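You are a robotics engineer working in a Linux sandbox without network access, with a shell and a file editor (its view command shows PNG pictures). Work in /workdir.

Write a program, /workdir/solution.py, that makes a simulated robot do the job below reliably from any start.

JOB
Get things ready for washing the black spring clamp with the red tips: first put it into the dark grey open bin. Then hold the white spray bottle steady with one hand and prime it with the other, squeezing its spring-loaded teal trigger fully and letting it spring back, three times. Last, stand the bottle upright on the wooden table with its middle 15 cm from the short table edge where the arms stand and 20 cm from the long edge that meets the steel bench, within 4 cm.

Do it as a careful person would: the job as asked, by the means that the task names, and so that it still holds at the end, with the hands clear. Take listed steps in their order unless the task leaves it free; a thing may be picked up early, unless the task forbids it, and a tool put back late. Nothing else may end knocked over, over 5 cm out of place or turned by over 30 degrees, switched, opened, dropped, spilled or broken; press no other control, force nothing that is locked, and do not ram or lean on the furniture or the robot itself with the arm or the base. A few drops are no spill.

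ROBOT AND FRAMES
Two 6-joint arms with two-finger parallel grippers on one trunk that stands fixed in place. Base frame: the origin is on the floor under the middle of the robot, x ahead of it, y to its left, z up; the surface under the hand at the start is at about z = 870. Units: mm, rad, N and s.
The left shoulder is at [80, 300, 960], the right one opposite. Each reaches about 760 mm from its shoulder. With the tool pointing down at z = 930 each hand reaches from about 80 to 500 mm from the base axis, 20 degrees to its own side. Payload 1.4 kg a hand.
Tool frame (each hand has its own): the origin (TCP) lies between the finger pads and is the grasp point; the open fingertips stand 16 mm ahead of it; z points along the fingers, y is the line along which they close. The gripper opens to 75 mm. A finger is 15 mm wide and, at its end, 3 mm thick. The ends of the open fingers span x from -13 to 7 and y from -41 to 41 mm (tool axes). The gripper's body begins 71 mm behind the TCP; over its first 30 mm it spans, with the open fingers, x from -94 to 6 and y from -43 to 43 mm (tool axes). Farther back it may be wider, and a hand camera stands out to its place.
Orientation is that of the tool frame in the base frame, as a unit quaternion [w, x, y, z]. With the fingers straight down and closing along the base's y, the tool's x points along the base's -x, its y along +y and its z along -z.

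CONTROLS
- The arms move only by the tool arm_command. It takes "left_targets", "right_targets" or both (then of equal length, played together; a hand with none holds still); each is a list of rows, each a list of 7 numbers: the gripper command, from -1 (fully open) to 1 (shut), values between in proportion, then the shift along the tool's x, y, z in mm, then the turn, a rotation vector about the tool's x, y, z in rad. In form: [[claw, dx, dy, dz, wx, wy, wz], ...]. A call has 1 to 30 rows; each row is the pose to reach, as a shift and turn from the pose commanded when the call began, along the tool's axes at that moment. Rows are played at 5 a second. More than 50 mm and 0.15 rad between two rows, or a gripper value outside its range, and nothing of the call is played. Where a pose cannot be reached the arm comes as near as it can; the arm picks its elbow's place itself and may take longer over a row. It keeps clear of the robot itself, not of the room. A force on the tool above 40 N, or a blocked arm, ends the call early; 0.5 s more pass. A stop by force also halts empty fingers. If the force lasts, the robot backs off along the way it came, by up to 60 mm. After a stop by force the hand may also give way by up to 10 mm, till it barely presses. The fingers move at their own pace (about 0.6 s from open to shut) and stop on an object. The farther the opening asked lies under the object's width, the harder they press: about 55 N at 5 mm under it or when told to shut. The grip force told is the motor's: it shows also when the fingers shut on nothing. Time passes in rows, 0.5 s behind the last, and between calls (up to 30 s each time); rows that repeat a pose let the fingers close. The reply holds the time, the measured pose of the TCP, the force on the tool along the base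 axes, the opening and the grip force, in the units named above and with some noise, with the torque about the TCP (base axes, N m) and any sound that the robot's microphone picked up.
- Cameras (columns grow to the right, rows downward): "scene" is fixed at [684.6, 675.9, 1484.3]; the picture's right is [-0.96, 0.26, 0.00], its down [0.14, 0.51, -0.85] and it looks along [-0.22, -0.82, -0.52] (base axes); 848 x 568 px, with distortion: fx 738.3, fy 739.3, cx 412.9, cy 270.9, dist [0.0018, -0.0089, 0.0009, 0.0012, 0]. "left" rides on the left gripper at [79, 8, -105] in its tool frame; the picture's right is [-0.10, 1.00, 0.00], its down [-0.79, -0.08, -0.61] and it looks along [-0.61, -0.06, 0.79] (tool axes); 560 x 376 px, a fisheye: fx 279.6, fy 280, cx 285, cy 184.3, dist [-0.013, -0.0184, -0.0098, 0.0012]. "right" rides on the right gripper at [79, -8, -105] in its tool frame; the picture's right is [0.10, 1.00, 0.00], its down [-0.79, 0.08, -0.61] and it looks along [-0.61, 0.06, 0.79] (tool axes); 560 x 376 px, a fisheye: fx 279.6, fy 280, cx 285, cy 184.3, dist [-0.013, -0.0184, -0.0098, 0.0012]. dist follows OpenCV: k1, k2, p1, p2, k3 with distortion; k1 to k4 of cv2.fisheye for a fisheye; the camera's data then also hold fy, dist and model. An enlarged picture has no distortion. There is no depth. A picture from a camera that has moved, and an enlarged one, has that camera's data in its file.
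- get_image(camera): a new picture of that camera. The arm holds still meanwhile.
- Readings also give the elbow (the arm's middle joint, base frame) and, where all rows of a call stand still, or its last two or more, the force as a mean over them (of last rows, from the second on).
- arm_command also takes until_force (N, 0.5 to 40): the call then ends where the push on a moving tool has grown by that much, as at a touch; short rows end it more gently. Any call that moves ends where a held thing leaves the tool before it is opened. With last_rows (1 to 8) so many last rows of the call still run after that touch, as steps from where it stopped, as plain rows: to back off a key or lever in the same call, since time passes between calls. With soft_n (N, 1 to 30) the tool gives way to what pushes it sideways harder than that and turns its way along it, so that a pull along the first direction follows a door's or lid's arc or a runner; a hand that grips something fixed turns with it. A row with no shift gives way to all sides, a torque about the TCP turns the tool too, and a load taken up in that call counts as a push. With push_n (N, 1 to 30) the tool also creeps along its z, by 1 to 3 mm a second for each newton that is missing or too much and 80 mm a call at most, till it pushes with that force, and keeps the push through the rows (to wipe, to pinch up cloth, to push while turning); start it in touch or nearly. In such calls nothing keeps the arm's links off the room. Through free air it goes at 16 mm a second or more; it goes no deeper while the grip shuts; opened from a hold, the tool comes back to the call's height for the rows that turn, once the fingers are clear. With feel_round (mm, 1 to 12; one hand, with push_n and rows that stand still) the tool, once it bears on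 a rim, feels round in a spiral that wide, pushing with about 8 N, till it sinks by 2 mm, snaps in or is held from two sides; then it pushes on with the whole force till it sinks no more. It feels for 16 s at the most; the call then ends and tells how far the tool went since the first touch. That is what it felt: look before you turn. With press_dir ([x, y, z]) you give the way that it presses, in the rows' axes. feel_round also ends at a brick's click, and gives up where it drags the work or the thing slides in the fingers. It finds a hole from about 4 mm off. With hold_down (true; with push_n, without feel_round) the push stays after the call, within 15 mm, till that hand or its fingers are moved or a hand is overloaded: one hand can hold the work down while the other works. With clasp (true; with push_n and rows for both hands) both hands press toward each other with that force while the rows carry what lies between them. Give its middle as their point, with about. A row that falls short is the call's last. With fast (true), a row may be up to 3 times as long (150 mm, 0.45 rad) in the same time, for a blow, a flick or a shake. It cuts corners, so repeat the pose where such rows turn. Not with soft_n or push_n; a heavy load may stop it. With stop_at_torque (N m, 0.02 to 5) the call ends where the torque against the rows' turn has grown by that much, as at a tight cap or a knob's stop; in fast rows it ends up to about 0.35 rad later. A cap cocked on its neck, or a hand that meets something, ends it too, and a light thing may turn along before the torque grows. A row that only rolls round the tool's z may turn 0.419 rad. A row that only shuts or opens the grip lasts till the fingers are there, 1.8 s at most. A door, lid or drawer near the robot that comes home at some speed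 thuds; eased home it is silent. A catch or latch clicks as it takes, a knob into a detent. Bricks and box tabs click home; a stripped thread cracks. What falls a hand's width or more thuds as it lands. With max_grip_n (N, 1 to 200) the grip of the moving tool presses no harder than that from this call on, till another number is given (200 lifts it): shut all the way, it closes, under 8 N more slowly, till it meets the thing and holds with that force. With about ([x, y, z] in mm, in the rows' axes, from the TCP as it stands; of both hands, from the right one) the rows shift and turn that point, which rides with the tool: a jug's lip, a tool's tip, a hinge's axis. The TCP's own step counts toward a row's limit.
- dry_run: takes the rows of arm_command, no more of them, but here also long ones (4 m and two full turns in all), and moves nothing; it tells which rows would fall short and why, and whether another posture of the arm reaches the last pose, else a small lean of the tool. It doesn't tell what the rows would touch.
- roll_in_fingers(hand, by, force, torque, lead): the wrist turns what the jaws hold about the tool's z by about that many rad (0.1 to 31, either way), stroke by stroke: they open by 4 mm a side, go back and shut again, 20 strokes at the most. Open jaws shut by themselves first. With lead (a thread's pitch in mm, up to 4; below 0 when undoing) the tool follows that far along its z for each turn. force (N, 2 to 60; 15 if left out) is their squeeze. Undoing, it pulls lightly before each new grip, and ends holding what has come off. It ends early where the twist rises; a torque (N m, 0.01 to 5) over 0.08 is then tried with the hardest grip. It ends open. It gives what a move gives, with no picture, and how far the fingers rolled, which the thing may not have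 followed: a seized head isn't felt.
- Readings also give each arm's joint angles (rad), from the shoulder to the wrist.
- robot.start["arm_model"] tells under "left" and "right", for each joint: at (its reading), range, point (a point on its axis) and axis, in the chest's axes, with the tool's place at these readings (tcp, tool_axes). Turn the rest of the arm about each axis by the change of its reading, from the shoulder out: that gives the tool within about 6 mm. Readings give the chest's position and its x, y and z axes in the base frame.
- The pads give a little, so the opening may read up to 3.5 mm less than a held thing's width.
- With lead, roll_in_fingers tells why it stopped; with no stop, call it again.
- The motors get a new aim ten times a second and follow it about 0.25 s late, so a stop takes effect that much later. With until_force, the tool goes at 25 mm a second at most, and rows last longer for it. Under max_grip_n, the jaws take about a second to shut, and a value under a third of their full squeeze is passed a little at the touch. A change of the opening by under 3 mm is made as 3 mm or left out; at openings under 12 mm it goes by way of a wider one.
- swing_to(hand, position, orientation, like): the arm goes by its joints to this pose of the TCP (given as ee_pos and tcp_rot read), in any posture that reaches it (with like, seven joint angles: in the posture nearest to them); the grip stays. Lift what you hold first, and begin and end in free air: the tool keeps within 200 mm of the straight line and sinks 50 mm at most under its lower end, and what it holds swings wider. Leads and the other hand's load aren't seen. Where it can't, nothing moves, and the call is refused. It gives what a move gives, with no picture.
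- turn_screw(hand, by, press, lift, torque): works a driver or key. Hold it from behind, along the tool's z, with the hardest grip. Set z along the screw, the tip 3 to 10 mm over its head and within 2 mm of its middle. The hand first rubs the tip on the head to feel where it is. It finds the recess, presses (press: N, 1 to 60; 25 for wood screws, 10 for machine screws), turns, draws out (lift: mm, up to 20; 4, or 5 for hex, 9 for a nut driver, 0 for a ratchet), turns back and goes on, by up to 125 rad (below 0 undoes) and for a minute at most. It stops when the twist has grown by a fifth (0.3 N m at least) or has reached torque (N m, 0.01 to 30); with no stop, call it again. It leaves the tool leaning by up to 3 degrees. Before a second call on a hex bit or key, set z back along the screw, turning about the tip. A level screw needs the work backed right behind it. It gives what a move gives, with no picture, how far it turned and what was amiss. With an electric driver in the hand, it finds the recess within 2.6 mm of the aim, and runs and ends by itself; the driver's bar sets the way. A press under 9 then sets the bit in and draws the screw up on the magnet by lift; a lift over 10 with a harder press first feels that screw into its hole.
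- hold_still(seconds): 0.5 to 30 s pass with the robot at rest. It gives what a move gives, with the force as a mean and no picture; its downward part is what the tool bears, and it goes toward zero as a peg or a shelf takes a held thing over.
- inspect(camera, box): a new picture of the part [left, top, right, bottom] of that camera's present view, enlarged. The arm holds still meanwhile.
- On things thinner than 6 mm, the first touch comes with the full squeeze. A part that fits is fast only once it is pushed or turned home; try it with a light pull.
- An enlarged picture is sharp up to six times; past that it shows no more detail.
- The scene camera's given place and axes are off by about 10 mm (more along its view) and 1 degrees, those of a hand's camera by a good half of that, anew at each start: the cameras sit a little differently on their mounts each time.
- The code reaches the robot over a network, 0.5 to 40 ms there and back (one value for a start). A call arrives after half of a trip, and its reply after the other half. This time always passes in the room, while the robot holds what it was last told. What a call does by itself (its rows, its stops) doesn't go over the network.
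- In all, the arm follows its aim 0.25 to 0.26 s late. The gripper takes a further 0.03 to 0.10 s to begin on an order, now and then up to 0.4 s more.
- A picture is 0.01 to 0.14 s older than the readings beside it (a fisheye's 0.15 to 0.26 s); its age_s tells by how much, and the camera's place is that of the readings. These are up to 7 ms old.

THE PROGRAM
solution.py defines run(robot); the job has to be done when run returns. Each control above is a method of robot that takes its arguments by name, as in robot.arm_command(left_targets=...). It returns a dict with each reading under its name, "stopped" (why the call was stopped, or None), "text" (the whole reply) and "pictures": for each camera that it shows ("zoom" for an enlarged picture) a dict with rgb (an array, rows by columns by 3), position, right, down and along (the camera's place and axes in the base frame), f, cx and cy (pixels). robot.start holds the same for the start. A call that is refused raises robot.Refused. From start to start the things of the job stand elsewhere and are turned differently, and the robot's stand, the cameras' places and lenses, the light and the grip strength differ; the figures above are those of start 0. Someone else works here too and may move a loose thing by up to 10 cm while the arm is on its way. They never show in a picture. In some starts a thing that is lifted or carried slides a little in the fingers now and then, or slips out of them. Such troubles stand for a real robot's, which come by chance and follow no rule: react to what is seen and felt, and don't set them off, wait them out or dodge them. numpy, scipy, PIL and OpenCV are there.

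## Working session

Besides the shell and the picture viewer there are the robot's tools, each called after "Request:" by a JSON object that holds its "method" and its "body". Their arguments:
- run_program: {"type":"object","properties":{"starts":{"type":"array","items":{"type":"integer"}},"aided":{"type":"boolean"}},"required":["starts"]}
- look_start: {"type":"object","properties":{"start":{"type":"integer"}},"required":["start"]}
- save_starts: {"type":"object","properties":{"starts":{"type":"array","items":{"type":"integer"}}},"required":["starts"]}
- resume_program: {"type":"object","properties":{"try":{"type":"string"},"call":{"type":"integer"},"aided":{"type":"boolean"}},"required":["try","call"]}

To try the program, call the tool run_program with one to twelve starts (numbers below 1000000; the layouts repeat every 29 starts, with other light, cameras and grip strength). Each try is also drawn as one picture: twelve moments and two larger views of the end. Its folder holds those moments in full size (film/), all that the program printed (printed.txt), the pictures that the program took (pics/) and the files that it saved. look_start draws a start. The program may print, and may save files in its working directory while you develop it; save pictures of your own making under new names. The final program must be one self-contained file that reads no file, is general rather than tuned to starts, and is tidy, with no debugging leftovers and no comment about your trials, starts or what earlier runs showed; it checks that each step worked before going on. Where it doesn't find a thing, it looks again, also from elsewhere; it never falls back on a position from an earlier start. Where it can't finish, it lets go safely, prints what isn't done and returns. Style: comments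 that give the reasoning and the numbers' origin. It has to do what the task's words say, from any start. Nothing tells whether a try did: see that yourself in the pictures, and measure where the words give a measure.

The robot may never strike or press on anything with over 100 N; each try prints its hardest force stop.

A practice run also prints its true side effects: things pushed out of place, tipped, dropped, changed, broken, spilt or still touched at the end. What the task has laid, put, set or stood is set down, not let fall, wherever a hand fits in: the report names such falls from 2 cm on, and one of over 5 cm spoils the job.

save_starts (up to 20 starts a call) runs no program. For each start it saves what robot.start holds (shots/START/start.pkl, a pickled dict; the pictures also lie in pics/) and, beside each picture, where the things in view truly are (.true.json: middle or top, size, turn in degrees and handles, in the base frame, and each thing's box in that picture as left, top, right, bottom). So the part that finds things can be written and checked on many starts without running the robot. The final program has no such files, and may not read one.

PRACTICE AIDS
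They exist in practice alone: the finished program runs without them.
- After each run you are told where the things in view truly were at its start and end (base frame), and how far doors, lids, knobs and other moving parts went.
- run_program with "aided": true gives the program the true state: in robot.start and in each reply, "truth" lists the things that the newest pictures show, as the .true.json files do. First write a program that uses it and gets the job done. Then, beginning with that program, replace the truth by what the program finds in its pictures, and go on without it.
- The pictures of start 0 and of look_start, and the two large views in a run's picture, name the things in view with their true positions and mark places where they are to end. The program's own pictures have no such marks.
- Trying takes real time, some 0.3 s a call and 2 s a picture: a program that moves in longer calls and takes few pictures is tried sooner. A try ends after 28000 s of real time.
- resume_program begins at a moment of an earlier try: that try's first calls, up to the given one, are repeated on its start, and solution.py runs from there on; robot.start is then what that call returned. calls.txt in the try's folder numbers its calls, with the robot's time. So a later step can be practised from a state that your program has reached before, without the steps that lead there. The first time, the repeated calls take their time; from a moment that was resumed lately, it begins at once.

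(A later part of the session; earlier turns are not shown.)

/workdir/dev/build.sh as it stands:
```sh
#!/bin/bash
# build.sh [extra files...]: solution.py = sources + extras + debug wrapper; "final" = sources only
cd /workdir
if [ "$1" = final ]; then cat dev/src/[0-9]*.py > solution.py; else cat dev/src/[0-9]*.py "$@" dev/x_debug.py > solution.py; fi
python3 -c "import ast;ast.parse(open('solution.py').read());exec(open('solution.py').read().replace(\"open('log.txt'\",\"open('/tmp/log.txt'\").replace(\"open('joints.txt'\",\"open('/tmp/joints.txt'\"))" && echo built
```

Request:
{"method": "run_program", "body": {"starts": [177,165]}}

```text
start 177: the program ran to its end; ended at 278 s after 112 calls; force stops 0; side effects: none; picture: runs/054_start177/film.png
truly, at the start (base frame, mm): spring clamp middle [691.0, 270.0, 879.0], turned 80.0 degrees; parts bin middle [563.0, 101.0, 910.0], turned -136.0 degrees; spray bottle middle [668.0, -120.0, 1005.0], turned 0.0 degrees; spray bottle trigger middle [631.0, -120.0, 1095.0], turned to -0.0 degrees (shut 0.0, open 20.0); work table middle [2000.0, 140.0, 435.0], turned 0.0 degrees; hold-down block middle [560.0, 275.0, 900.0], turned 10.0 degrees; routing jig middle [570.0, 555.0, 895.0], turned -2.0 degrees; hold-down block middle [750.0, 360.0, 900.0], turned 170.0 degrees; parts tub middle [795.0, 250.0, 895.0], turned 3.0 degrees; hex key middle [819.0, -336.0, 872.0], turned 0.0 degrees; wood screw middle [812.0, -235.0, 873.0], turned 30.0 degrees; hex nut middle [820.0, -270.0, 874.0], turned 20.0 degrees; hex nut middle [817.0, -200.0, 874.0], turned 0.0 degrees; wood screw middle [825.0, -360.0, 873.0], turned 4.0 degrees
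truly, at the end (base frame, mm): spring clamp middle [575.0, 91.0, 883.0], turned 138.0 degrees; parts bin middle [563.0, 101.0, 910.0], turned -136.0 degrees; spray bottle middle [581.0, -210.0, 1005.0], turned -1.0 degrees; spray bottle trigger middle [544.0, -209.0, 1095.0], turned to -0.0 degrees (shut 0.0, open 20.0); work table middle [2000.0, 140.0, 435.0], turned 0.0 degrees; hold-down block middle [560.0, 275.0, 900.0], turned 10.0 degrees; routing jig middle [570.0, 555.0, 895.0], turned -2.0 degrees; hold-down block middle [750.0, 360.0, 900.0], turned 170.0 degrees; parts tub middle [800.0, 249.0, 895.0], turned -1.0 degrees; hex key middle [819.0, -336.0, 872.0], turned 0.0 degrees; wood screw middle [812.0, -235.0, 873.0], turned 30.0 degrees; hex nut middle [820.0, -270.0, 874.0], turned 20.0 degrees; hex nut middle [817.0, -200.0, 874.0], turned 0.0 degrees; wood screw middle [825.0, -360.0, 873.0], turned 4.0 degrees
truly, parts that move: spray bottle trigger turns from 0 (shut) to 20 (open) degrees: -0 at the start, -0 to 20 on the way, -0 at the end
Trouble: forced.
Done: the clamp is in the bin, and the bottle is primed and stands in its place.

start 165: the program ran to its end; ended at 266 s after 110 calls; force stops 0; side effects: none; picture: runs/054_start165/film.png
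truly, at the start (base frame, mm): spring clamp middle [741.0, 130.0, 879.0], turned 80.0 degrees; parts bin middle [599.0, -39.0, 910.0], turned 4.0 degrees; spray bottle middle [718.0, -170.0, 1005.0], turned 0.0 degrees; spray bottle trigger middle [681.0, -170.0, 1095.0], turned to -0.0 degrees (shut 0.0, open 20.0); work table middle [2050.0, 90.0, 435.0], turned 0.0 degrees; hold-down block middle [610.0, 135.0, 900.0], turned 10.0 degrees; routing jig middle [620.0, 505.0, 895.0], turned -2.0 degrees; hold-down block middle [800.0, 220.0, 900.0], turned 170.0 degrees
truly, at the end (base frame, mm): spring clamp middle [601.0, -64.0, 883.0], turned 87.0 degrees; parts bin middle [599.0, -39.0, 910.0], turned 4.0 degrees; spray bottle middle [663.0, -250.0, 1005.0], turned -1.0 degrees; spray bottle trigger middle [626.0, -249.0, 1095.0], turned to -0.0 degrees (shut 0.0, open 20.0); work table middle [2050.0, 90.0, 435.0], turned 0.0 degrees; hold-down block middle [610.0, 135.0, 900.0], turned 10.0 degrees; routing jig middle [620.0, 505.0, 895.0], turned -2.0 degrees; hold-down block middle [800.0, 220.0, 900.0], turned 170.0 degrees
truly, parts that move: spray bottle trigger turns from 0 (shut) to 20 (open) degrees: -0 at the start, -0 to 20 on the way, -0 at the end
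Trouble: forced.
Done: the clamp is in the bin, and the bottle is primed and stands in its place.
```

```bash
cd /workdir; export OMP_NUM_THREADS=1; for s in 177 165; do grep corner runs/054_start$s/log.txt; sed -n '/forced/,/LET_GO/p' runs/054_start$s/log.txt | grep -E "^   l #.*move [0-9][0-9]" | awk '{printf "%s %s %s; ",$5,$6,$7}'; echo; done; dev/build.sh final; awk 'length>120' solution.py | wc -l; python3 -m pyflakes solution.py 2>&1 | head; wc -l solution.py; md5sum solution.py
```

```text
 corner [452 -408 870|0 0 0] 0.91
[570 94 998|-133; [482 242 1093|171; [489 79 1035|-132; [526 88 989|-135; [564 93 997|-132; [567 94 921|-135; 
 corner [512 -462 870|0 0 0] 0.61
[593 -57 998|-158; [522 243 1094|171; [538 -24 1030|-157; [552 -34 984|-159; [588 -54 1005|-157; [588 -54 1011|-157; [590 -57 932|-161; 
built
0
python3.13: No module named pyflakes
2012 solution.py
bc8008c576f0162f2b1cd0e13c96383f  solution.py
```

Request:
{"method": "run_program", "body": {"starts": [179,180,181,182,183,184,185,186,187,188]}}

```text
start 179: the program ran to its end; ended at 405 s after 124 calls; force stops 0; side effects: none; picture: runs/055_start179/film.png
truly, at the start (base frame, mm): spring clamp middle [697.0, 165.0, 879.0], turned 166.0 degrees; parts bin middle [609.0, -32.0, 910.0], turned 153.0 degrees; spray bottle middle [668.0, -170.0, 1005.0], turned 0.0 degrees; spray bottle trigger middle [631.0, -170.0, 1095.0], turned to -0.0 degrees (shut 0.0, open 20.0); work table middle [2000.0, 90.0, 435.0], turned 0.0 degrees; hold-down block middle [560.0, 200.0, 900.0], turned 10.0 degrees; routing jig middle [570.0, 505.0, 895.0], turned -2.0 degrees; hold-down block middle [750.0, 285.0, 900.0], turned 170.0 degrees; wood screw middle [812.0, -285.0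, 873.0], turned 30.0 degrees; parts tub middle [795.0, 175.0, 895.0], turned 3.0 degrees; hex key middle [819.0, -386.0, 872.0], turned 0.0 degrees; hex nut middle [817.0, -250.0, 874.0], turned 0.0 degrees; hex nut middle [820.0, -320.0, 874.0], turned 20.0 degrees; wood screw middle [825.0, -410.0, 873.0], turned 4.0 degrees
truly, at the end (base frame, mm): spring clamp middle [610.0, -38.0, 883.0], turned -128.0 degrees; parts bin middle [609.0, -32.0, 910.0], turned 153.0 degrees; spray bottle middle [599.0, -243.0, 1005.0], turned 3.0 degrees; spray bottle trigger middle [562.0, -244.0, 1095.0], turned to -0.0 degrees (shut 0.0, open 20.0); work table middle [2000.0, 90.0, 435.0], turned 0.0 degrees; hold-down block middle [541.0, 193.0, 900.0], turned 22.0 degrees; routing jig middle [570.0, 505.0, 895.0], turned -2.0 degrees; hold-down block middle [767.0, 287.0, 900.0], turned 178.0 degrees; parts tub middle [795.0, 175.0, 895.0], turned 3.0 degrees; wood screw middle [812.0, -285.0, 873.0], turned 30.0 degrees; hex key middle [819.0, -386.0, 872.0], turned 0.0 degrees; hex nut middle [817.0, -250.0, 874.0], turned 0.0 degrees; hex nut middle [820.0, -320.0, 874.0], turned 20.0 degrees
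truly, parts that move: spray bottle trigger turns from 0 (shut) to 20 (open) degrees: -0 at the start, -0 to 20 on the way, -0 at the end
Done: the clamp is in the bin, and the bottle is primed and stands in its place.

start 180: the program ran to its end; ended at 381 s after 154 calls; force stops 0; side effects: none; picture: runs/055_start180/film.png
truly, at the start (base frame, mm): spring clamp middle [749.0, 220.0, 879.0], turned 80.0 degrees; parts bin middle [705.0, 44.0, 910.0], turned 99.0 degrees; spray bottle middle [668.0, -120.0, 1005.0], turned 0.0 degrees; spray bottle trigger middle [631.0, -120.0, 1095.0], turned to -0.0 degrees (shut 0.0, open 20.0); work table middle [2000.0, 140.0, 435.0], turned 0.0 degrees; hold-down block middle [618.0, 225.0, 900.0], turned 10.0 degrees; routing jig middle [570.0, 555.0, 895.0], turned -2.0 degrees; hold-down block middle [808.0, 310.0, 900.0], turned 170.0 degrees; hex key middle [819.0, -336.0, 872.0], turned 0.0 degrees; wood screw middle [812.0, -235.0, 873.0], turned 30.0 degrees; hex nut middle [820.0, -270.0, 874.0], turned 20.0 degrees; hex nut middle [817.0, -200.0, 874.0], turned 0.0 degrees; wood screw middle [825.0, -360.0, 873.0], turned 4.0 degrees
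truly, at the end (base frame, mm): spring clamp middle [705.0, 44.0, 883.0], turned 91.0 degrees; parts bin middle [708.0, 44.0, 910.0], turned 99.0 degrees; spray bottle middle [594.0, -195.0, 1005.0], turned 2.0 degrees; spray bottle trigger middle [557.0, -197.0, 1095.0], turned to -0.0 degrees (shut 0.0, open 20.0); work table middle [2000.0, 140.0, 435.0], turned 0.0 degrees; hold-down block middle [618.0, 225.0, 900.0], turned 10.0 degrees; routing jig middle [570.0, 555.0, 895.0], turned -2.0 degrees; hold-down block middle [808.0, 310.0, 900.0], turned 170.0 degrees; hex key middle [819.0, -336.0, 872.0], turned 0.0 degrees; wood screw middle [812.0, -235.0, 873.0], turned 30.0 degrees; hex nut middle [820.0, -270.0, 874.0], turned 20.0 degrees
truly, parts that move: spray bottle trigger turns from 0 (shut) to 20 (open) degrees: -0 at the start, -0 to 20 on the way, -0 at the end
Trouble: stopped in row 10 (left hand): the held thing left the tool; the commanded pose is now the measured one.
Trouble: stopped in row 9 (left hand): the held thing left the tool; the commanded pose is now the measured one.
Trouble: stopped in row 11 (right hand): the held thing left the tool; the commanded pose is now the measured one.
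Done: the clamp is in the bin, and the bottle is primed and stands in its place.

start 181: the program ran to its end; ended at 234 s after 92 calls; force stops 0; side effects: none; picture: runs/055_start181/film.png
truly, at the start (base frame, mm): spring clamp middle [747.0, 220.0, 879.0], turned 80.0 degrees; parts bin middle [699.0, 10.0, 910.0], turned -2.0 degrees; spray bottle middle [668.0, -120.0, 1005.0], turned 0.0 degrees; spray bottle trigger middle [631.0, -120.0, 1095.0], turned to -0.0 degrees (shut 0.0, open 20.0); work table middle [2000.0, 140.0, 435.0], turned 0.0 degrees; hold-down block middle [616.0, 225.0, 900.0], turned 10.0 degrees; routing jig middle [570.0, 555.0, 895.0], turned -2.0 degrees; hold-down block middle [806.0, 310.0, 900.0], turned 170.0 degrees; hex key middle [819.0, -336.0, 872.0], turned 0.0 degrees; wood screw middle [812.0, -235.0, 873.0], turned 30.0 degrees; hex nut middle [820.0, -270.0, 874.0], turned 20.0 degrees; hex nut middle [817.0, -200.0, 874.0], turned 0.0 degrees; wood screw middle [825.0, -360.0, 873.0], turned 4.0 degrees
truly, at the end (base frame, mm): parts bin middle [703.0, 12.0, 910.0], turned -2.0 degrees; spray bottle middle [593.0, -196.0, 1005.0], turned 2.0 degrees; spray bottle trigger middle [556.0, -198.0, 1095.0], turned to -0.0 degrees (shut 0.0, open 20.0); work table middle [2000.0, 140.0, 435.0], turned 0.0 degrees; hold-down block middle [616.0, 225.0, 900.0], turned 10.0 degrees; routing jig middle [570.0, 555.0, 895.0], turned -2.0 degrees; hold-down block middle [806.0, 310.0, 900.0], turned 170.0 degrees; hex key middle [819.0, -336.0, 872.0], turned 0.0 degrees; wood screw middle [812.0, -235.0, 873.0], turned 30.0 degrees; hex nut middle [820.0, -270.0, 874.0], turned 20.0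 degrees; hex nut middle [817.0, -200.0, 874.0], turned 0.0 degrees; wood screw middle [825.0, -360.0, 873.0], turned 4.0 degrees
truly, parts that move: spray bottle trigger turns from 0 (shut) to 20 (open) degrees: -0 at the start, -0 to 20 on the way, -0 at the end
Done: the clamp is in the bin, and the bottle is primed and stands in its place.

start 182: the program ran to its end; ended at 303 s after 126 calls; force stops 0; side effects: none; picture: runs/055_start182/film.png
truly, at the start (base frame, mm): spring clamp middle [720.0, 220.0, 879.0], turned 80.0 degrees; parts bin middle [533.0, 10.0, 910.0], turned -82.0 degrees; spray bottle middle [668.0, -120.0, 1005.0], turned 0.0 degrees; spray bottle trigger middle [631.0, -120.0, 1095.0], turned to -0.0 degrees (shut 0.0, open 20.0); work table middle [2000.0, 140.0, 435.0], turned 0.0 degrees; hold-down block middle [589.0, 225.0, 900.0], turned 10.0 degrees; routing jig middle [570.0, 555.0, 895.0], turned -2.0 degrees; hold-down block middle [779.0, 310.0, 900.0], turned 170.0 degrees; hex key middle [819.0, -336.0, 872.0], turned 0.0 degrees; wood screw middle [812.0, -235.0, 873.0], turned 30.0 degrees; hex nut middle [820.0, -270.0, 874.0], turned 20.0 degrees; hex nut middle [817.0, -200.0, 874.0], turned 0.0 degrees; wood screw middle [825.0, -360.0, 873.0], turned 4.0 degrees; parts tub middle [824.0, 200.0, 895.0], turned 3.0 degrees
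truly, at the end (base frame, mm): spring clamp middle [545.0, 8.0, 883.0], turned 5.0 degrees; parts bin middle [533.0, 10.0, 910.0], turned -82.0 degrees; spray bottle middle [600.0, -193.0, 1005.0], turned 0.0 degrees; spray bottle trigger middle [563.0, -193.0, 1095.0], turned to -0.0 degrees (shut 0.0, open 20.0); work table middle [2000.0, 140.0, 435.0], turned 0.0 degrees; hold-down block middle [589.0, 225.0, 900.0], turned 10.0 degrees; routing jig middle [570.0, 555.0, 895.0], turned -2.0 degrees; hold-down block middle [779.0, 310.0, 900.0], turned 170.0 degrees; hex key middle [819.0, -336.0, 872.0], turned 0.0 degrees; wood screw middle [812.0, -235.0, 873.0], turned 30.0 degrees; hex nut middle [820.0, -270.0, 874.0], turned 20.0 degrees; hex nut middle [817.0, -200.0, 874.0], turned 0.0 degrees; parts tub middle [828.0, 199.0, 895.0], turned -1.0 degrees; wood screw middle [825.0, -360.0, 873.0], turned 4.0 degrees
truly, parts that move: spray bottle trigger turns from 0 (shut) to 20 (open) degrees: -0 at the start, -0 to 20 on the way, -0 at the end
Trouble: stopped in row 16 (right hand): the held thing left the tool; the commanded pose is now the measured one.
Trouble: stopped in row 11 (right hand): the held thing left the tool; the commanded pose is now the measured one.
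Done: the clamp is in the bin, and the bottle is primed and stands in its place.

start 183: the program ran to its end; ended at 231 s after 89 calls; force stops 0; side effects: none; picture: runs/055_start183/film.png
truly, at the start (base frame, mm): spring clamp middle [741.0, 264.0, 879.0], turned 80.0 degrees; parts bin middle [575.0, 37.0, 910.0], turned -129.0 degrees; spray bottle middle [718.0, -120.0, 1005.0], turned 0.0 degrees; spray bottle trigger middle [681.0, -120.0, 1095.0], turned to -0.0 degrees (shut 0.0, open 20.0); work table middle [2050.0, 140.0, 435.0], turned 0.0 degrees; hold-down block middle [610.0, 269.0, 900.0], turned 10.0 degrees; routing jig middle [620.0, 555.0, 895.0], turned -2.0 degrees; hold-down block middle [800.0, 354.0, 900.0], turned 170.0 degrees
truly, at the end (base frame, mm): spring clamp middle [564.0, 20.0, 883.0], turned 44.0 degrees; parts bin middle [576.0, 36.0, 910.0], turned -129.0 degrees; spray bottle middle [652.0, -212.0, 1005.0], turned 5.0 degrees; spray bottle trigger middle [615.0, -216.0, 1095.0], turned to -0.0 degrees (shut 0.0, open 20.0); work table middle [2050.0, 140.0, 435.0], turned 0.0 degrees; hold-down block middle [610.0, 269.0, 900.0], turned 10.0 degrees; routing jig middle [620.0, 555.0, 895.0], turned -2.0 degrees; hold-down block middle [800.0, 354.0, 900.0], turned 170.0 degrees
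truly, parts that move: spray bottle trigger turns from 0 (shut) to 20 (open) degrees: -0 at the start, -0 to 20 on the way, -0 at the end; work table left upper drawer slides from 0 (shut) to 320 (open) mm: 0 at the start, 0 to 0 on the way, 0 at the end; work table left lower drawer slides from 0 (shut) to 320 (open) mm: 0 at the start, 0 to 0 on the way, 0 at the end
Done: the clamp is in the bin, and the bottle is primed and stands in its place.

start 184: the program ran to its end; ended at 273 s after 109 calls; force stops 0; side effects: none; picture: runs/055_start184/film.png
truly, at the start (base frame, mm): spring clamp middle [684.0, 140.0, 879.0], turned 7.0 degrees; parts bin middle [525.0, 12.0, 910.0], turned 92.0 degrees; spray bottle middle [668.0, -70.0, 1005.0], turned 0.0 degrees; spray bottle trigger middle [631.0, -70.0, 1095.0], turned to -0.0 degrees (shut 0.0, open 20.0); work table middle [2000.0, 190.0, 435.0], turned 0.0 degrees; hold-down block middle [569.0, 236.0, 900.0], turned 10.0 degrees; hold-down block middle [750.0, 316.0, 900.0], turned 170.0 degrees; routing jig middle [570.0, 605.0, 895.0], turned -2.0 degrees; parts tub middle [795.0, 206.0, 895.0], turned 3.0 degrees; hex key middle [819.0, -286.0, 872.0], turned 0.0 degrees; wood screw middle [825.0, -310.0, 873.0], turned 4.0 degrees; hex nut middle [820.0, -220.0, 874.0], turned 20.0 degrees; wood screw middle [812.0, -185.0, 873.0], turned 30.0 degrees; hex nut middle [817.0, -150.0, 874.0], turned 0.0 degrees
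truly, at the end (base frame, mm): spring clamp middle [540.0, 10.0, 883.0], turned -1.0 degrees; parts bin middle [525.0, 12.0, 910.0], turned 92.0 degrees; spray bottle middle [605.0, -143.0, 1005.0], turned 4.0 degrees; spray bottle trigger middle [568.0, -146.0, 1095.0], turned to -0.0 degrees (shut 0.0, open 20.0); work table middle [2000.0, 190.0, 435.0], turned 0.0 degrees; hold-down block middle [569.0, 236.0, 900.0], turned 10.0 degrees; hold-down block middle [750.0, 316.0, 900.0], turned 170.0 degrees; routing jig middle [570.0, 605.0, 895.0], turned -2.0 degrees; parts tub middle [795.0, 206.0, 895.0], turned 3.0 degrees; hex key middle [819.0, -286.0, 872.0], turned 0.0 degrees; wood screw middle [825.0, -310.0, 873.0], turned 4.0 degrees
truly, parts that move: spray bottle trigger turns from 0 (shut) to 20 (open) degrees: -0 at the start, -0 to 20 on the way, -0 at the end
Trouble: stopped in row 2 (left hand): the held thing left the tool; the commanded pose is now the measured one.
Done: the clamp is in the bin, and the bottle is primed and stands in its place.

start 185: the program ran to its end; ended at 492 s after 154 calls; force stops 0; side effects: none; picture: runs/055_start185/film.png
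truly, at the start (base frame, mm): spring clamp middle [764.0, 270.0, 879.0], turned 80.0 degrees; parts bin middle [677.0, 106.0, 910.0], turned 35.0 degrees; spray bottle middle [668.0, -70.0, 1005.0], turned 0.0 degrees; spray bottle trigger middle [631.0, -70.0, 1095.0], turned to -0.0 degrees (shut 0.0, open 20.0); work table middle [2000.0, 190.0, 435.0], turned 0.0 degrees; hold-down block middle [633.0, 275.0, 900.0], turned 10.0 degrees; routing jig middle [570.0, 605.0, 895.0], turned -2.0 degrees; hex key middle [819.0, -286.0, 872.0], turned 0.0 degrees; hold-down block middle [823.0, 360.0, 900.0], turned 170.0 degrees; wood screw middle [825.0, -310.0, 873.0], turned 4.0 degrees; hex nut middle [820.0, -220.0, 874.0], turned 20.0 degrees; wood screw middle [812.0, -185.0, 873.0], turned 30.0 degrees; hex nut middle [817.0, -150.0, 874.0], turned 0.0 degrees
truly, at the end (base frame, mm): spring clamp middle [686.0, 106.0, 883.0], turned 35.0 degrees; parts bin middle [678.0, 104.0, 910.0], turned 36.0 degrees; spray bottle middle [605.0, -150.0, 1005.0], turned 4.0 degrees; spray bottle trigger middle [569.0, -153.0, 1095.0], turned to -0.0 degrees (shut 0.0, open 20.0); work table middle [2000.0, 190.0, 435.0], turned 0.0 degrees; hold-down block middle [616.0, 265.0, 900.0], turned 20.0 degrees; routing jig middle [570.0, 605.0, 895.0], turned -2.0 degrees; hex key middle [819.0, -286.0, 872.0], turned 0.0 degrees; hold-down block middle [823.0, 360.0, 900.0], turned 170.0 degrees; wood screw middle [825.0, -310.0, 873.0], turned 4.0 degrees; hex nut middle [820.0, -220.0, 874.0], turned 20.0 degrees; wood screw middle [812.0, -185.0, 873.0], turned 30.0 degrees
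truly, parts that move: spray bottle trigger turns from 0 (shut) to 20 (open) degrees: -0 at the start, -0 to 20 on the way, -0 at the end
Trouble: the left hand cannot get at the clamp.
Trouble: there is no free way for the left hand.
Done: the clamp is in the bin, and the bottle is primed and stands in its place.

start 186: the program ran to its end; ended at 290 s after 114 calls; force stops 0; side effects: none; picture: runs/055_start186/film.png
truly, at the start (base frame, mm): spring clamp middle [691.0, 178.0, 879.0], turned 80.0 degrees; parts bin middle [522.0, 24.0, 910.0], turned -101.0 degrees; spray bottle middle [668.0, -120.0, 1005.0], turned 0.0 degrees; spray bottle trigger middle [631.0, -120.0, 1095.0], turned to -0.0 degrees (shut 0.0, open 20.0); work table middle [2000.0, 140.0, 435.0], turned 0.0 degrees; hold-down block middle [560.0, 183.0, 900.0], turned 10.0 degrees; routing jig middle [570.0, 555.0, 895.0], turned -2.0 degrees; hold-down block middle [750.0, 268.0, 900.0], turned 170.0 degrees; hex key middle [819.0, -336.0, 872.0], turned 0.0 degrees; wood screw middle [812.0, -235.0, 873.0], turned 30.0 degrees; parts tub middle [795.0, 158.0, 895.0], turned 3.0 degrees; hex nut middle [820.0, -270.0, 874.0], turned 20.0 degrees; hex nut middle [817.0, -200.0, 874.0], turned 0.0 degrees; wood screw middle [825.0, -360.0, 873.0], turned 4.0 degrees
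truly, at the end (base frame, mm): spring clamp middle [526.0, 21.0, 883.0], turned 160.0 degrees; parts bin middle [522.0, 28.0, 910.0], turned -101.0 degrees; spray bottle middle [602.0, -204.0, 1005.0], turned 0.0 degrees; spray bottle trigger middle [566.0, -204.0, 1095.0], turned to -0.0 degrees (shut 0.0, open 20.0); work table middle [2000.0, 140.0, 435.0], turned 0.0 degrees; hold-down block middle [560.0, 183.0, 900.0], turned 10.0 degrees; routing jig middle [570.0, 555.0, 895.0], turned -2.0 degrees; hold-down block middle [750.0, 268.0, 900.0], turned 170.0 degrees; hex key middle [819.0, -336.0, 872.0], turned 0.0 degrees; parts tub middle [799.0, 157.0, 895.0], turned 0.0 degrees; wood screw middle [812.0, -235.0, 873.0], turned 30.0 degrees; hex nut middle [820.0, -270.0, 874.0], turned 20.0 degrees; hex nut middle [817.0, -200.0, 874.0], turned 0.0 degrees
truly, parts that move: spray bottle trigger turns from 0 (shut) to 20 (open) degrees: -0 at the start, -0 to 20 on the way, -0 at the end
Trouble: stopped in row 9 (right hand): the held thing left the tool; the commanded pose is now the measured one.
Done: the clamp is in the bin, and the bottle is primed and stands in its place.

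start 187: the program ran to its end; ended at 234 s after 92 calls; force stops 0; side effects: none; picture: runs/055_start187/film.png
truly, at the start (base frame, mm): spring clamp middle [691.0, 257.0, 879.0], turned 80.0 degrees; parts bin middle [610.0, 14.0, 910.0], turned 86.0 degrees; spray bottle middle [668.0, -120.0, 1005.0], turned 0.0 degrees; spray bottle trigger middle [631.0, -120.0, 1095.0], turned to -0.0 degrees (shut 0.0, open 20.0); work table middle [2000.0, 140.0, 435.0], turned 0.0 degrees; hold-down block middle [560.0, 262.0, 900.0], turned 10.0 degrees; routing jig middle [570.0, 555.0, 895.0], turned -2.0 degrees; hold-down block middle [750.0, 347.0, 900.0], turned 170.0 degrees; parts tub middle [795.0, 237.0, 895.0], turned 3.0 degrees; hex key middle [819.0, -336.0, 872.0], turned 0.0 degrees; wood screw middle [812.0, -235.0, 873.0], turned 30.0 degrees; hex nut middle [820.0, -270.0, 874.0], turned 20.0 degrees; hex nut middle [817.0, -200.0, 874.0], turned 0.0 degrees; wood screw middle [825.0, -360.0, 873.0], turned 4.0 degrees
truly, at the end (base frame, mm): spring clamp middle [632.0, 16.0, 883.0], turned -1.0 degrees; parts bin middle [610.0, 14.0, 910.0], turned 86.0 degrees; spray bottle middle [599.0, -197.0, 1005.0], turned 1.0 degrees; spray bottle trigger middle [563.0, -197.0, 1095.0], turned to -0.0 degrees (shut 0.0, open 20.0); work table middle [2000.0, 140.0, 435.0], turned 0.0 degrees; hold-down block middle [560.0, 262.0, 900.0], turned 10.0 degrees; routing jig middle [570.0, 555.0, 895.0], turned -2.0 degrees; hold-down block middle [750.0, 347.0, 900.0], turned 170.0 degrees; hex key middle [819.0, -336.0, 872.0], turned 0.0 degrees; parts tub middle [800.0, 236.0, 895.0], turned 0.0 degrees; wood screw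 middle [812.0, -235.0, 873.0], turned 30.0 degrees; hex nut middle [820.0, -270.0, 874.0], turned 20.0 degrees; hex nut middle [817.0, -200.0, 874.0], turned 0.0 degrees; wood screw middle [825.0, -360.0, 873.0], turned 4.0 degrees
truly, parts that move: spray bottle trigger turns from 0 (shut) to 20 (open) degrees: -0 at the start, -0 to 20 on the way, -0 at the end
Done: the clamp is in the bin, and the bottle is primed and stands in its place.

start 188: the program ran to its end; ended at 430 s after 134 calls; force stops 0; side effects: none; picture: runs/055_start188/film.png
truly, at the start (base frame, mm): spring clamp middle [806.0, 223.0, 879.0], turned -3.0 degrees; parts bin middle [613.0, 85.0, 910.0], turned -170.0 degrees; spray bottle middle [768.0, -20.0, 1005.0], turned 0.0 degrees; spray bottle trigger middle [731.0, -20.0, 1095.0], turned to -0.0 degrees (shut 0.0, open 20.0); work table middle [2100.0, 240.0, 435.0], turned 0.0 degrees; hold-down block middle [660.0, 288.0, 900.0], turned 10.0 degrees; routing jig middle [670.0, 655.0, 895.0], turned -2.0 degrees
truly, at the end (base frame, mm): spring clamp middle [609.0, 106.0, 883.0], turned 103.0 degrees; parts bin middle [608.0, 83.0, 910.0], turned -169.0 degrees; spray bottle middle [700.0, -100.0, 1005.0], turned 14.0 degrees; spray bottle trigger middle [665.0, -109.0, 1095.0], turned to -0.0 degrees (shut 0.0, open 20.0); work table middle [2100.0, 240.0, 435.0], turned 0.0 degrees; hold-down block middle [658.0, 291.0, 900.0], turned 13.0 degrees
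truly, parts that move: spray bottle trigger turns from 0 (shut) to 20 (open) degrees: -0 at the start, -0 to 20 on the way, -0 at the end
Done: the clamp is in the bin, and the bottle is primed and stands in its place.
```

```bash
cd /workdir; md5sum solution.py; ls runs/055_start181/film runs/055_start181/pics | grep -v json | tr '\n' ' '; echo; ls runs/055_start184/pics | grep -v json | tr '\n' ' '; echo; sed -n 14,30p runs/055_start184/calls.txt | tr '\n' ';'
```

```text
bc8008c576f0162f2b1cd0e13c96383f  solution.py
runs/055_start181/film: 00_0s.png 01_19s.png 02_37s.png 03_62s.png 04_84s.png 05_90s.png 06_113s.png 07_129s.png 08_158s.png 09_189s.png 10_215s.png 11_234s.png  runs/055_start181/pics: 000_left.png 000_right.png 000_scene.png 001_scene.png 008_right.png 012_left.png 016_left.png 018_left.png 023_left.png 027_left.png 030_left.png 031_left.png 034_left.png 035_left.png 040_left.png 044_scene.png 049_left.png 057_right.png 059_right.png 062_right.png 071_right.png 074_right.png 076_right.png 078_right.png 086_left.png 088_left.png 090_left.png 111_right.png 114_scene.png 116_right.png 
000_left.png 000_right.png 000_scene.png 001_scene.png 008_right.png 012_left.png 015_left.png 016_scene.png 018_left.png 019_scene.png 022_left.png 026_scene.png 030_scene.png 034_left.png 037_left.png 038_scene.png 044_left.png 045_scene.png 050_left.png 053_left.png 054_left.png 057_left.png 058_left.png 064_left.png 068_scene.png 072_left.png 080_right.png 082_right.png 085_right.png 094_right.png 096_right.png 099_right.png 101_right.png 109_left.png 111_left.png 113_left.png 132_right.png 134_scene.png 
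14 43.7 s get_image;15 44.2 s get_image;16 46.5 s arm_command;17 48.8 s arm_command;18 48.8 s get_image;19 52.2 s arm_command;20 56.3 s arm_command;21 56.3 s get_image;22 62.8 s arm_command;23 64.3 s arm_command;24 64.3 s get_image;25 78.9 s arm_command;26 81.0 s arm_command;27 81.0 s get_image;28 84.8 s arm_command;29 84.8 s get_image;30 85.2 s get_image;
```

View /workdir/runs/055_start181/film.png

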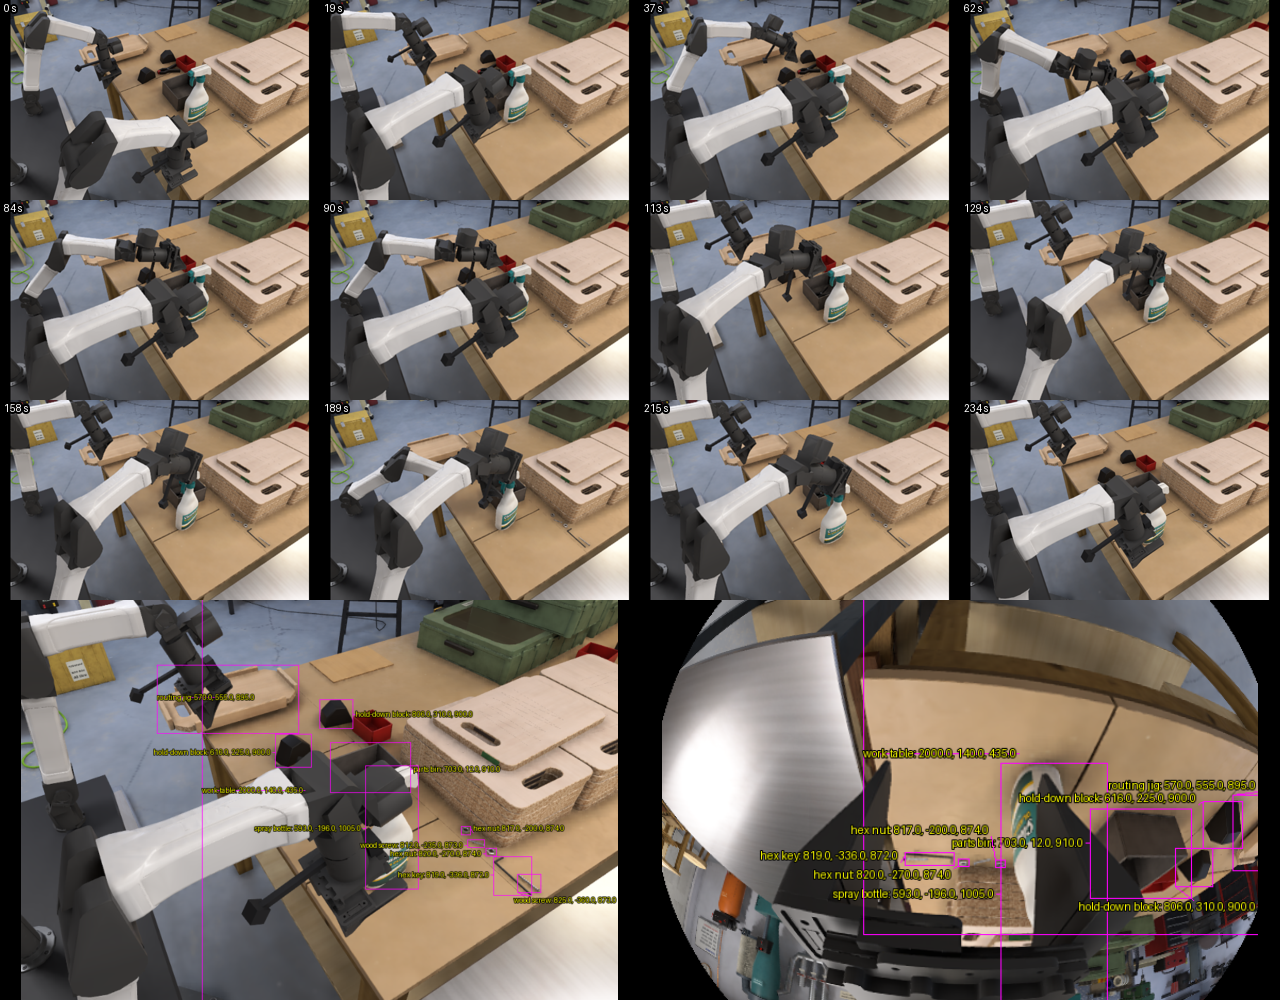

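```bash
cd /workdir; python3 - <<'E'
import cv2,numpy as np
def im(p,flip=True):
    a=cv2.imread('/workdir/runs/'+p);a=a[::-1,::-1] if flip else a
    a=(255*(a/255.)**.7).astype('uint8');return cv2.resize(a,(560,376))
rows=[[im('055_start181/pics/049_left.png'),im('055_start181/pics/114_scene.png',False),im('055_start181/pics/090_left.png')],
      [im('055_start184/pics/022_left.png'),im('055_start184/pics/030_scene.png',False),im('055_start184/pics/034_left.png')]]
cv2.imwrite('/tmp/m.jpg',np.vstack([np.hstack(r) for r in rows]))
E
```

```text
(no output)
```

View /tmp/m.jpg

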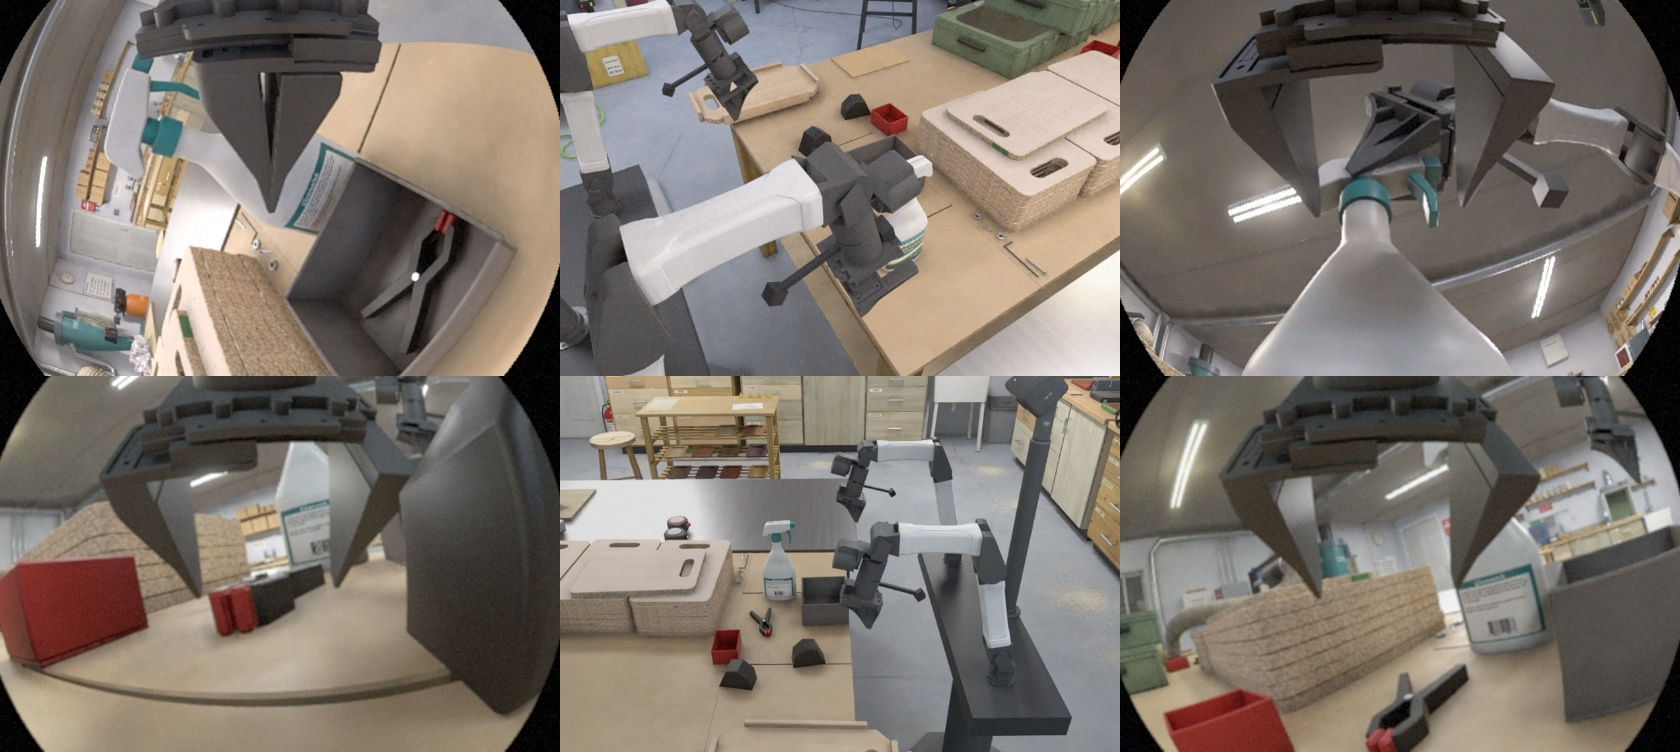

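```bash
cd /workdir; cmp solution.py runs/055_start188/solution.py && echo "same file as tested"; grep -nE "truth|open\(|pickle|imwrite|\.save\(|TODO|debug|trial|start [0-9]|layout" solution.py; sed -n 1,27p solution.py; for d in runs/053_* runs/054_*; do echo -n "$d: "; grep -E "grip \[ 0\. 45\.\]|grip \[ 0 45\]" $d/log.txt | grep -oE " w [0-9.]+" | tr -d '\n'; echo " clicks $(grep -c 'click' $d/log.txt)"; done
```

```text
same file as tested
"""Put the spring clamp into the bin, prime the spray bottle, and stand it 150 and 200 mm from the table's edges.

The arms' readings are some degrees off and the cameras give no depth, so all positions come from fitting
models of the things to their outlines in the pictures (World, Sight). Each look from a hand also tells where
that hand truly is (Hand). Grips and ways are searched for within the arms' reach and clear of everything seen
(Planner). The steps (Job) look again before each touch and check their result. After a failure the hands
withdraw, the table is looked over anew and the step is repeated.

Units: mm, rad, N.
"""
from collections import namedtuple
from contextlib import suppress
from functools import cached_property, lru_cache, partial
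from itertools import product

import cv2
import numpy as np
from scipy.ndimage import distance_transform_edt
from scipy.spatial import ConvexHull
from scipy.spatial.transform import Rotation

UP = np.array([0.0, 0.0, 1.0])
TABLE_Z = 870.0  # the job gives the height of the work surface


class Failed(Exception):
    """A step has not worked."""
runs/053_start157:  w 43.3 w 43.4 w 43.6 clicks 3
runs/053_start172:  w 46.8 w 47.6 w 48.5 clicks 3
runs/053_start173:  w 47.8 w 49.2 w 48.8 clicks 3
runs/053_start174:  w 48.4 w 48.4 w 48.4 clicks 3
runs/053_start175:  w 48.8 w 48.2 w 43.6 clicks 3
runs/053_start176:  w 49.1 w 44.1 w 44.3 clicks 3
runs/053_start177:  clicks 0
runs/053_start178:  w 48.6 w 48.6 w 48.6 clicks 3
runs/054_start165:  w 43.2 w 43.2 w 43.2 clicks 3
runs/054_start177:  w 48.6 w 50.0 w 49.7 clicks 3
```

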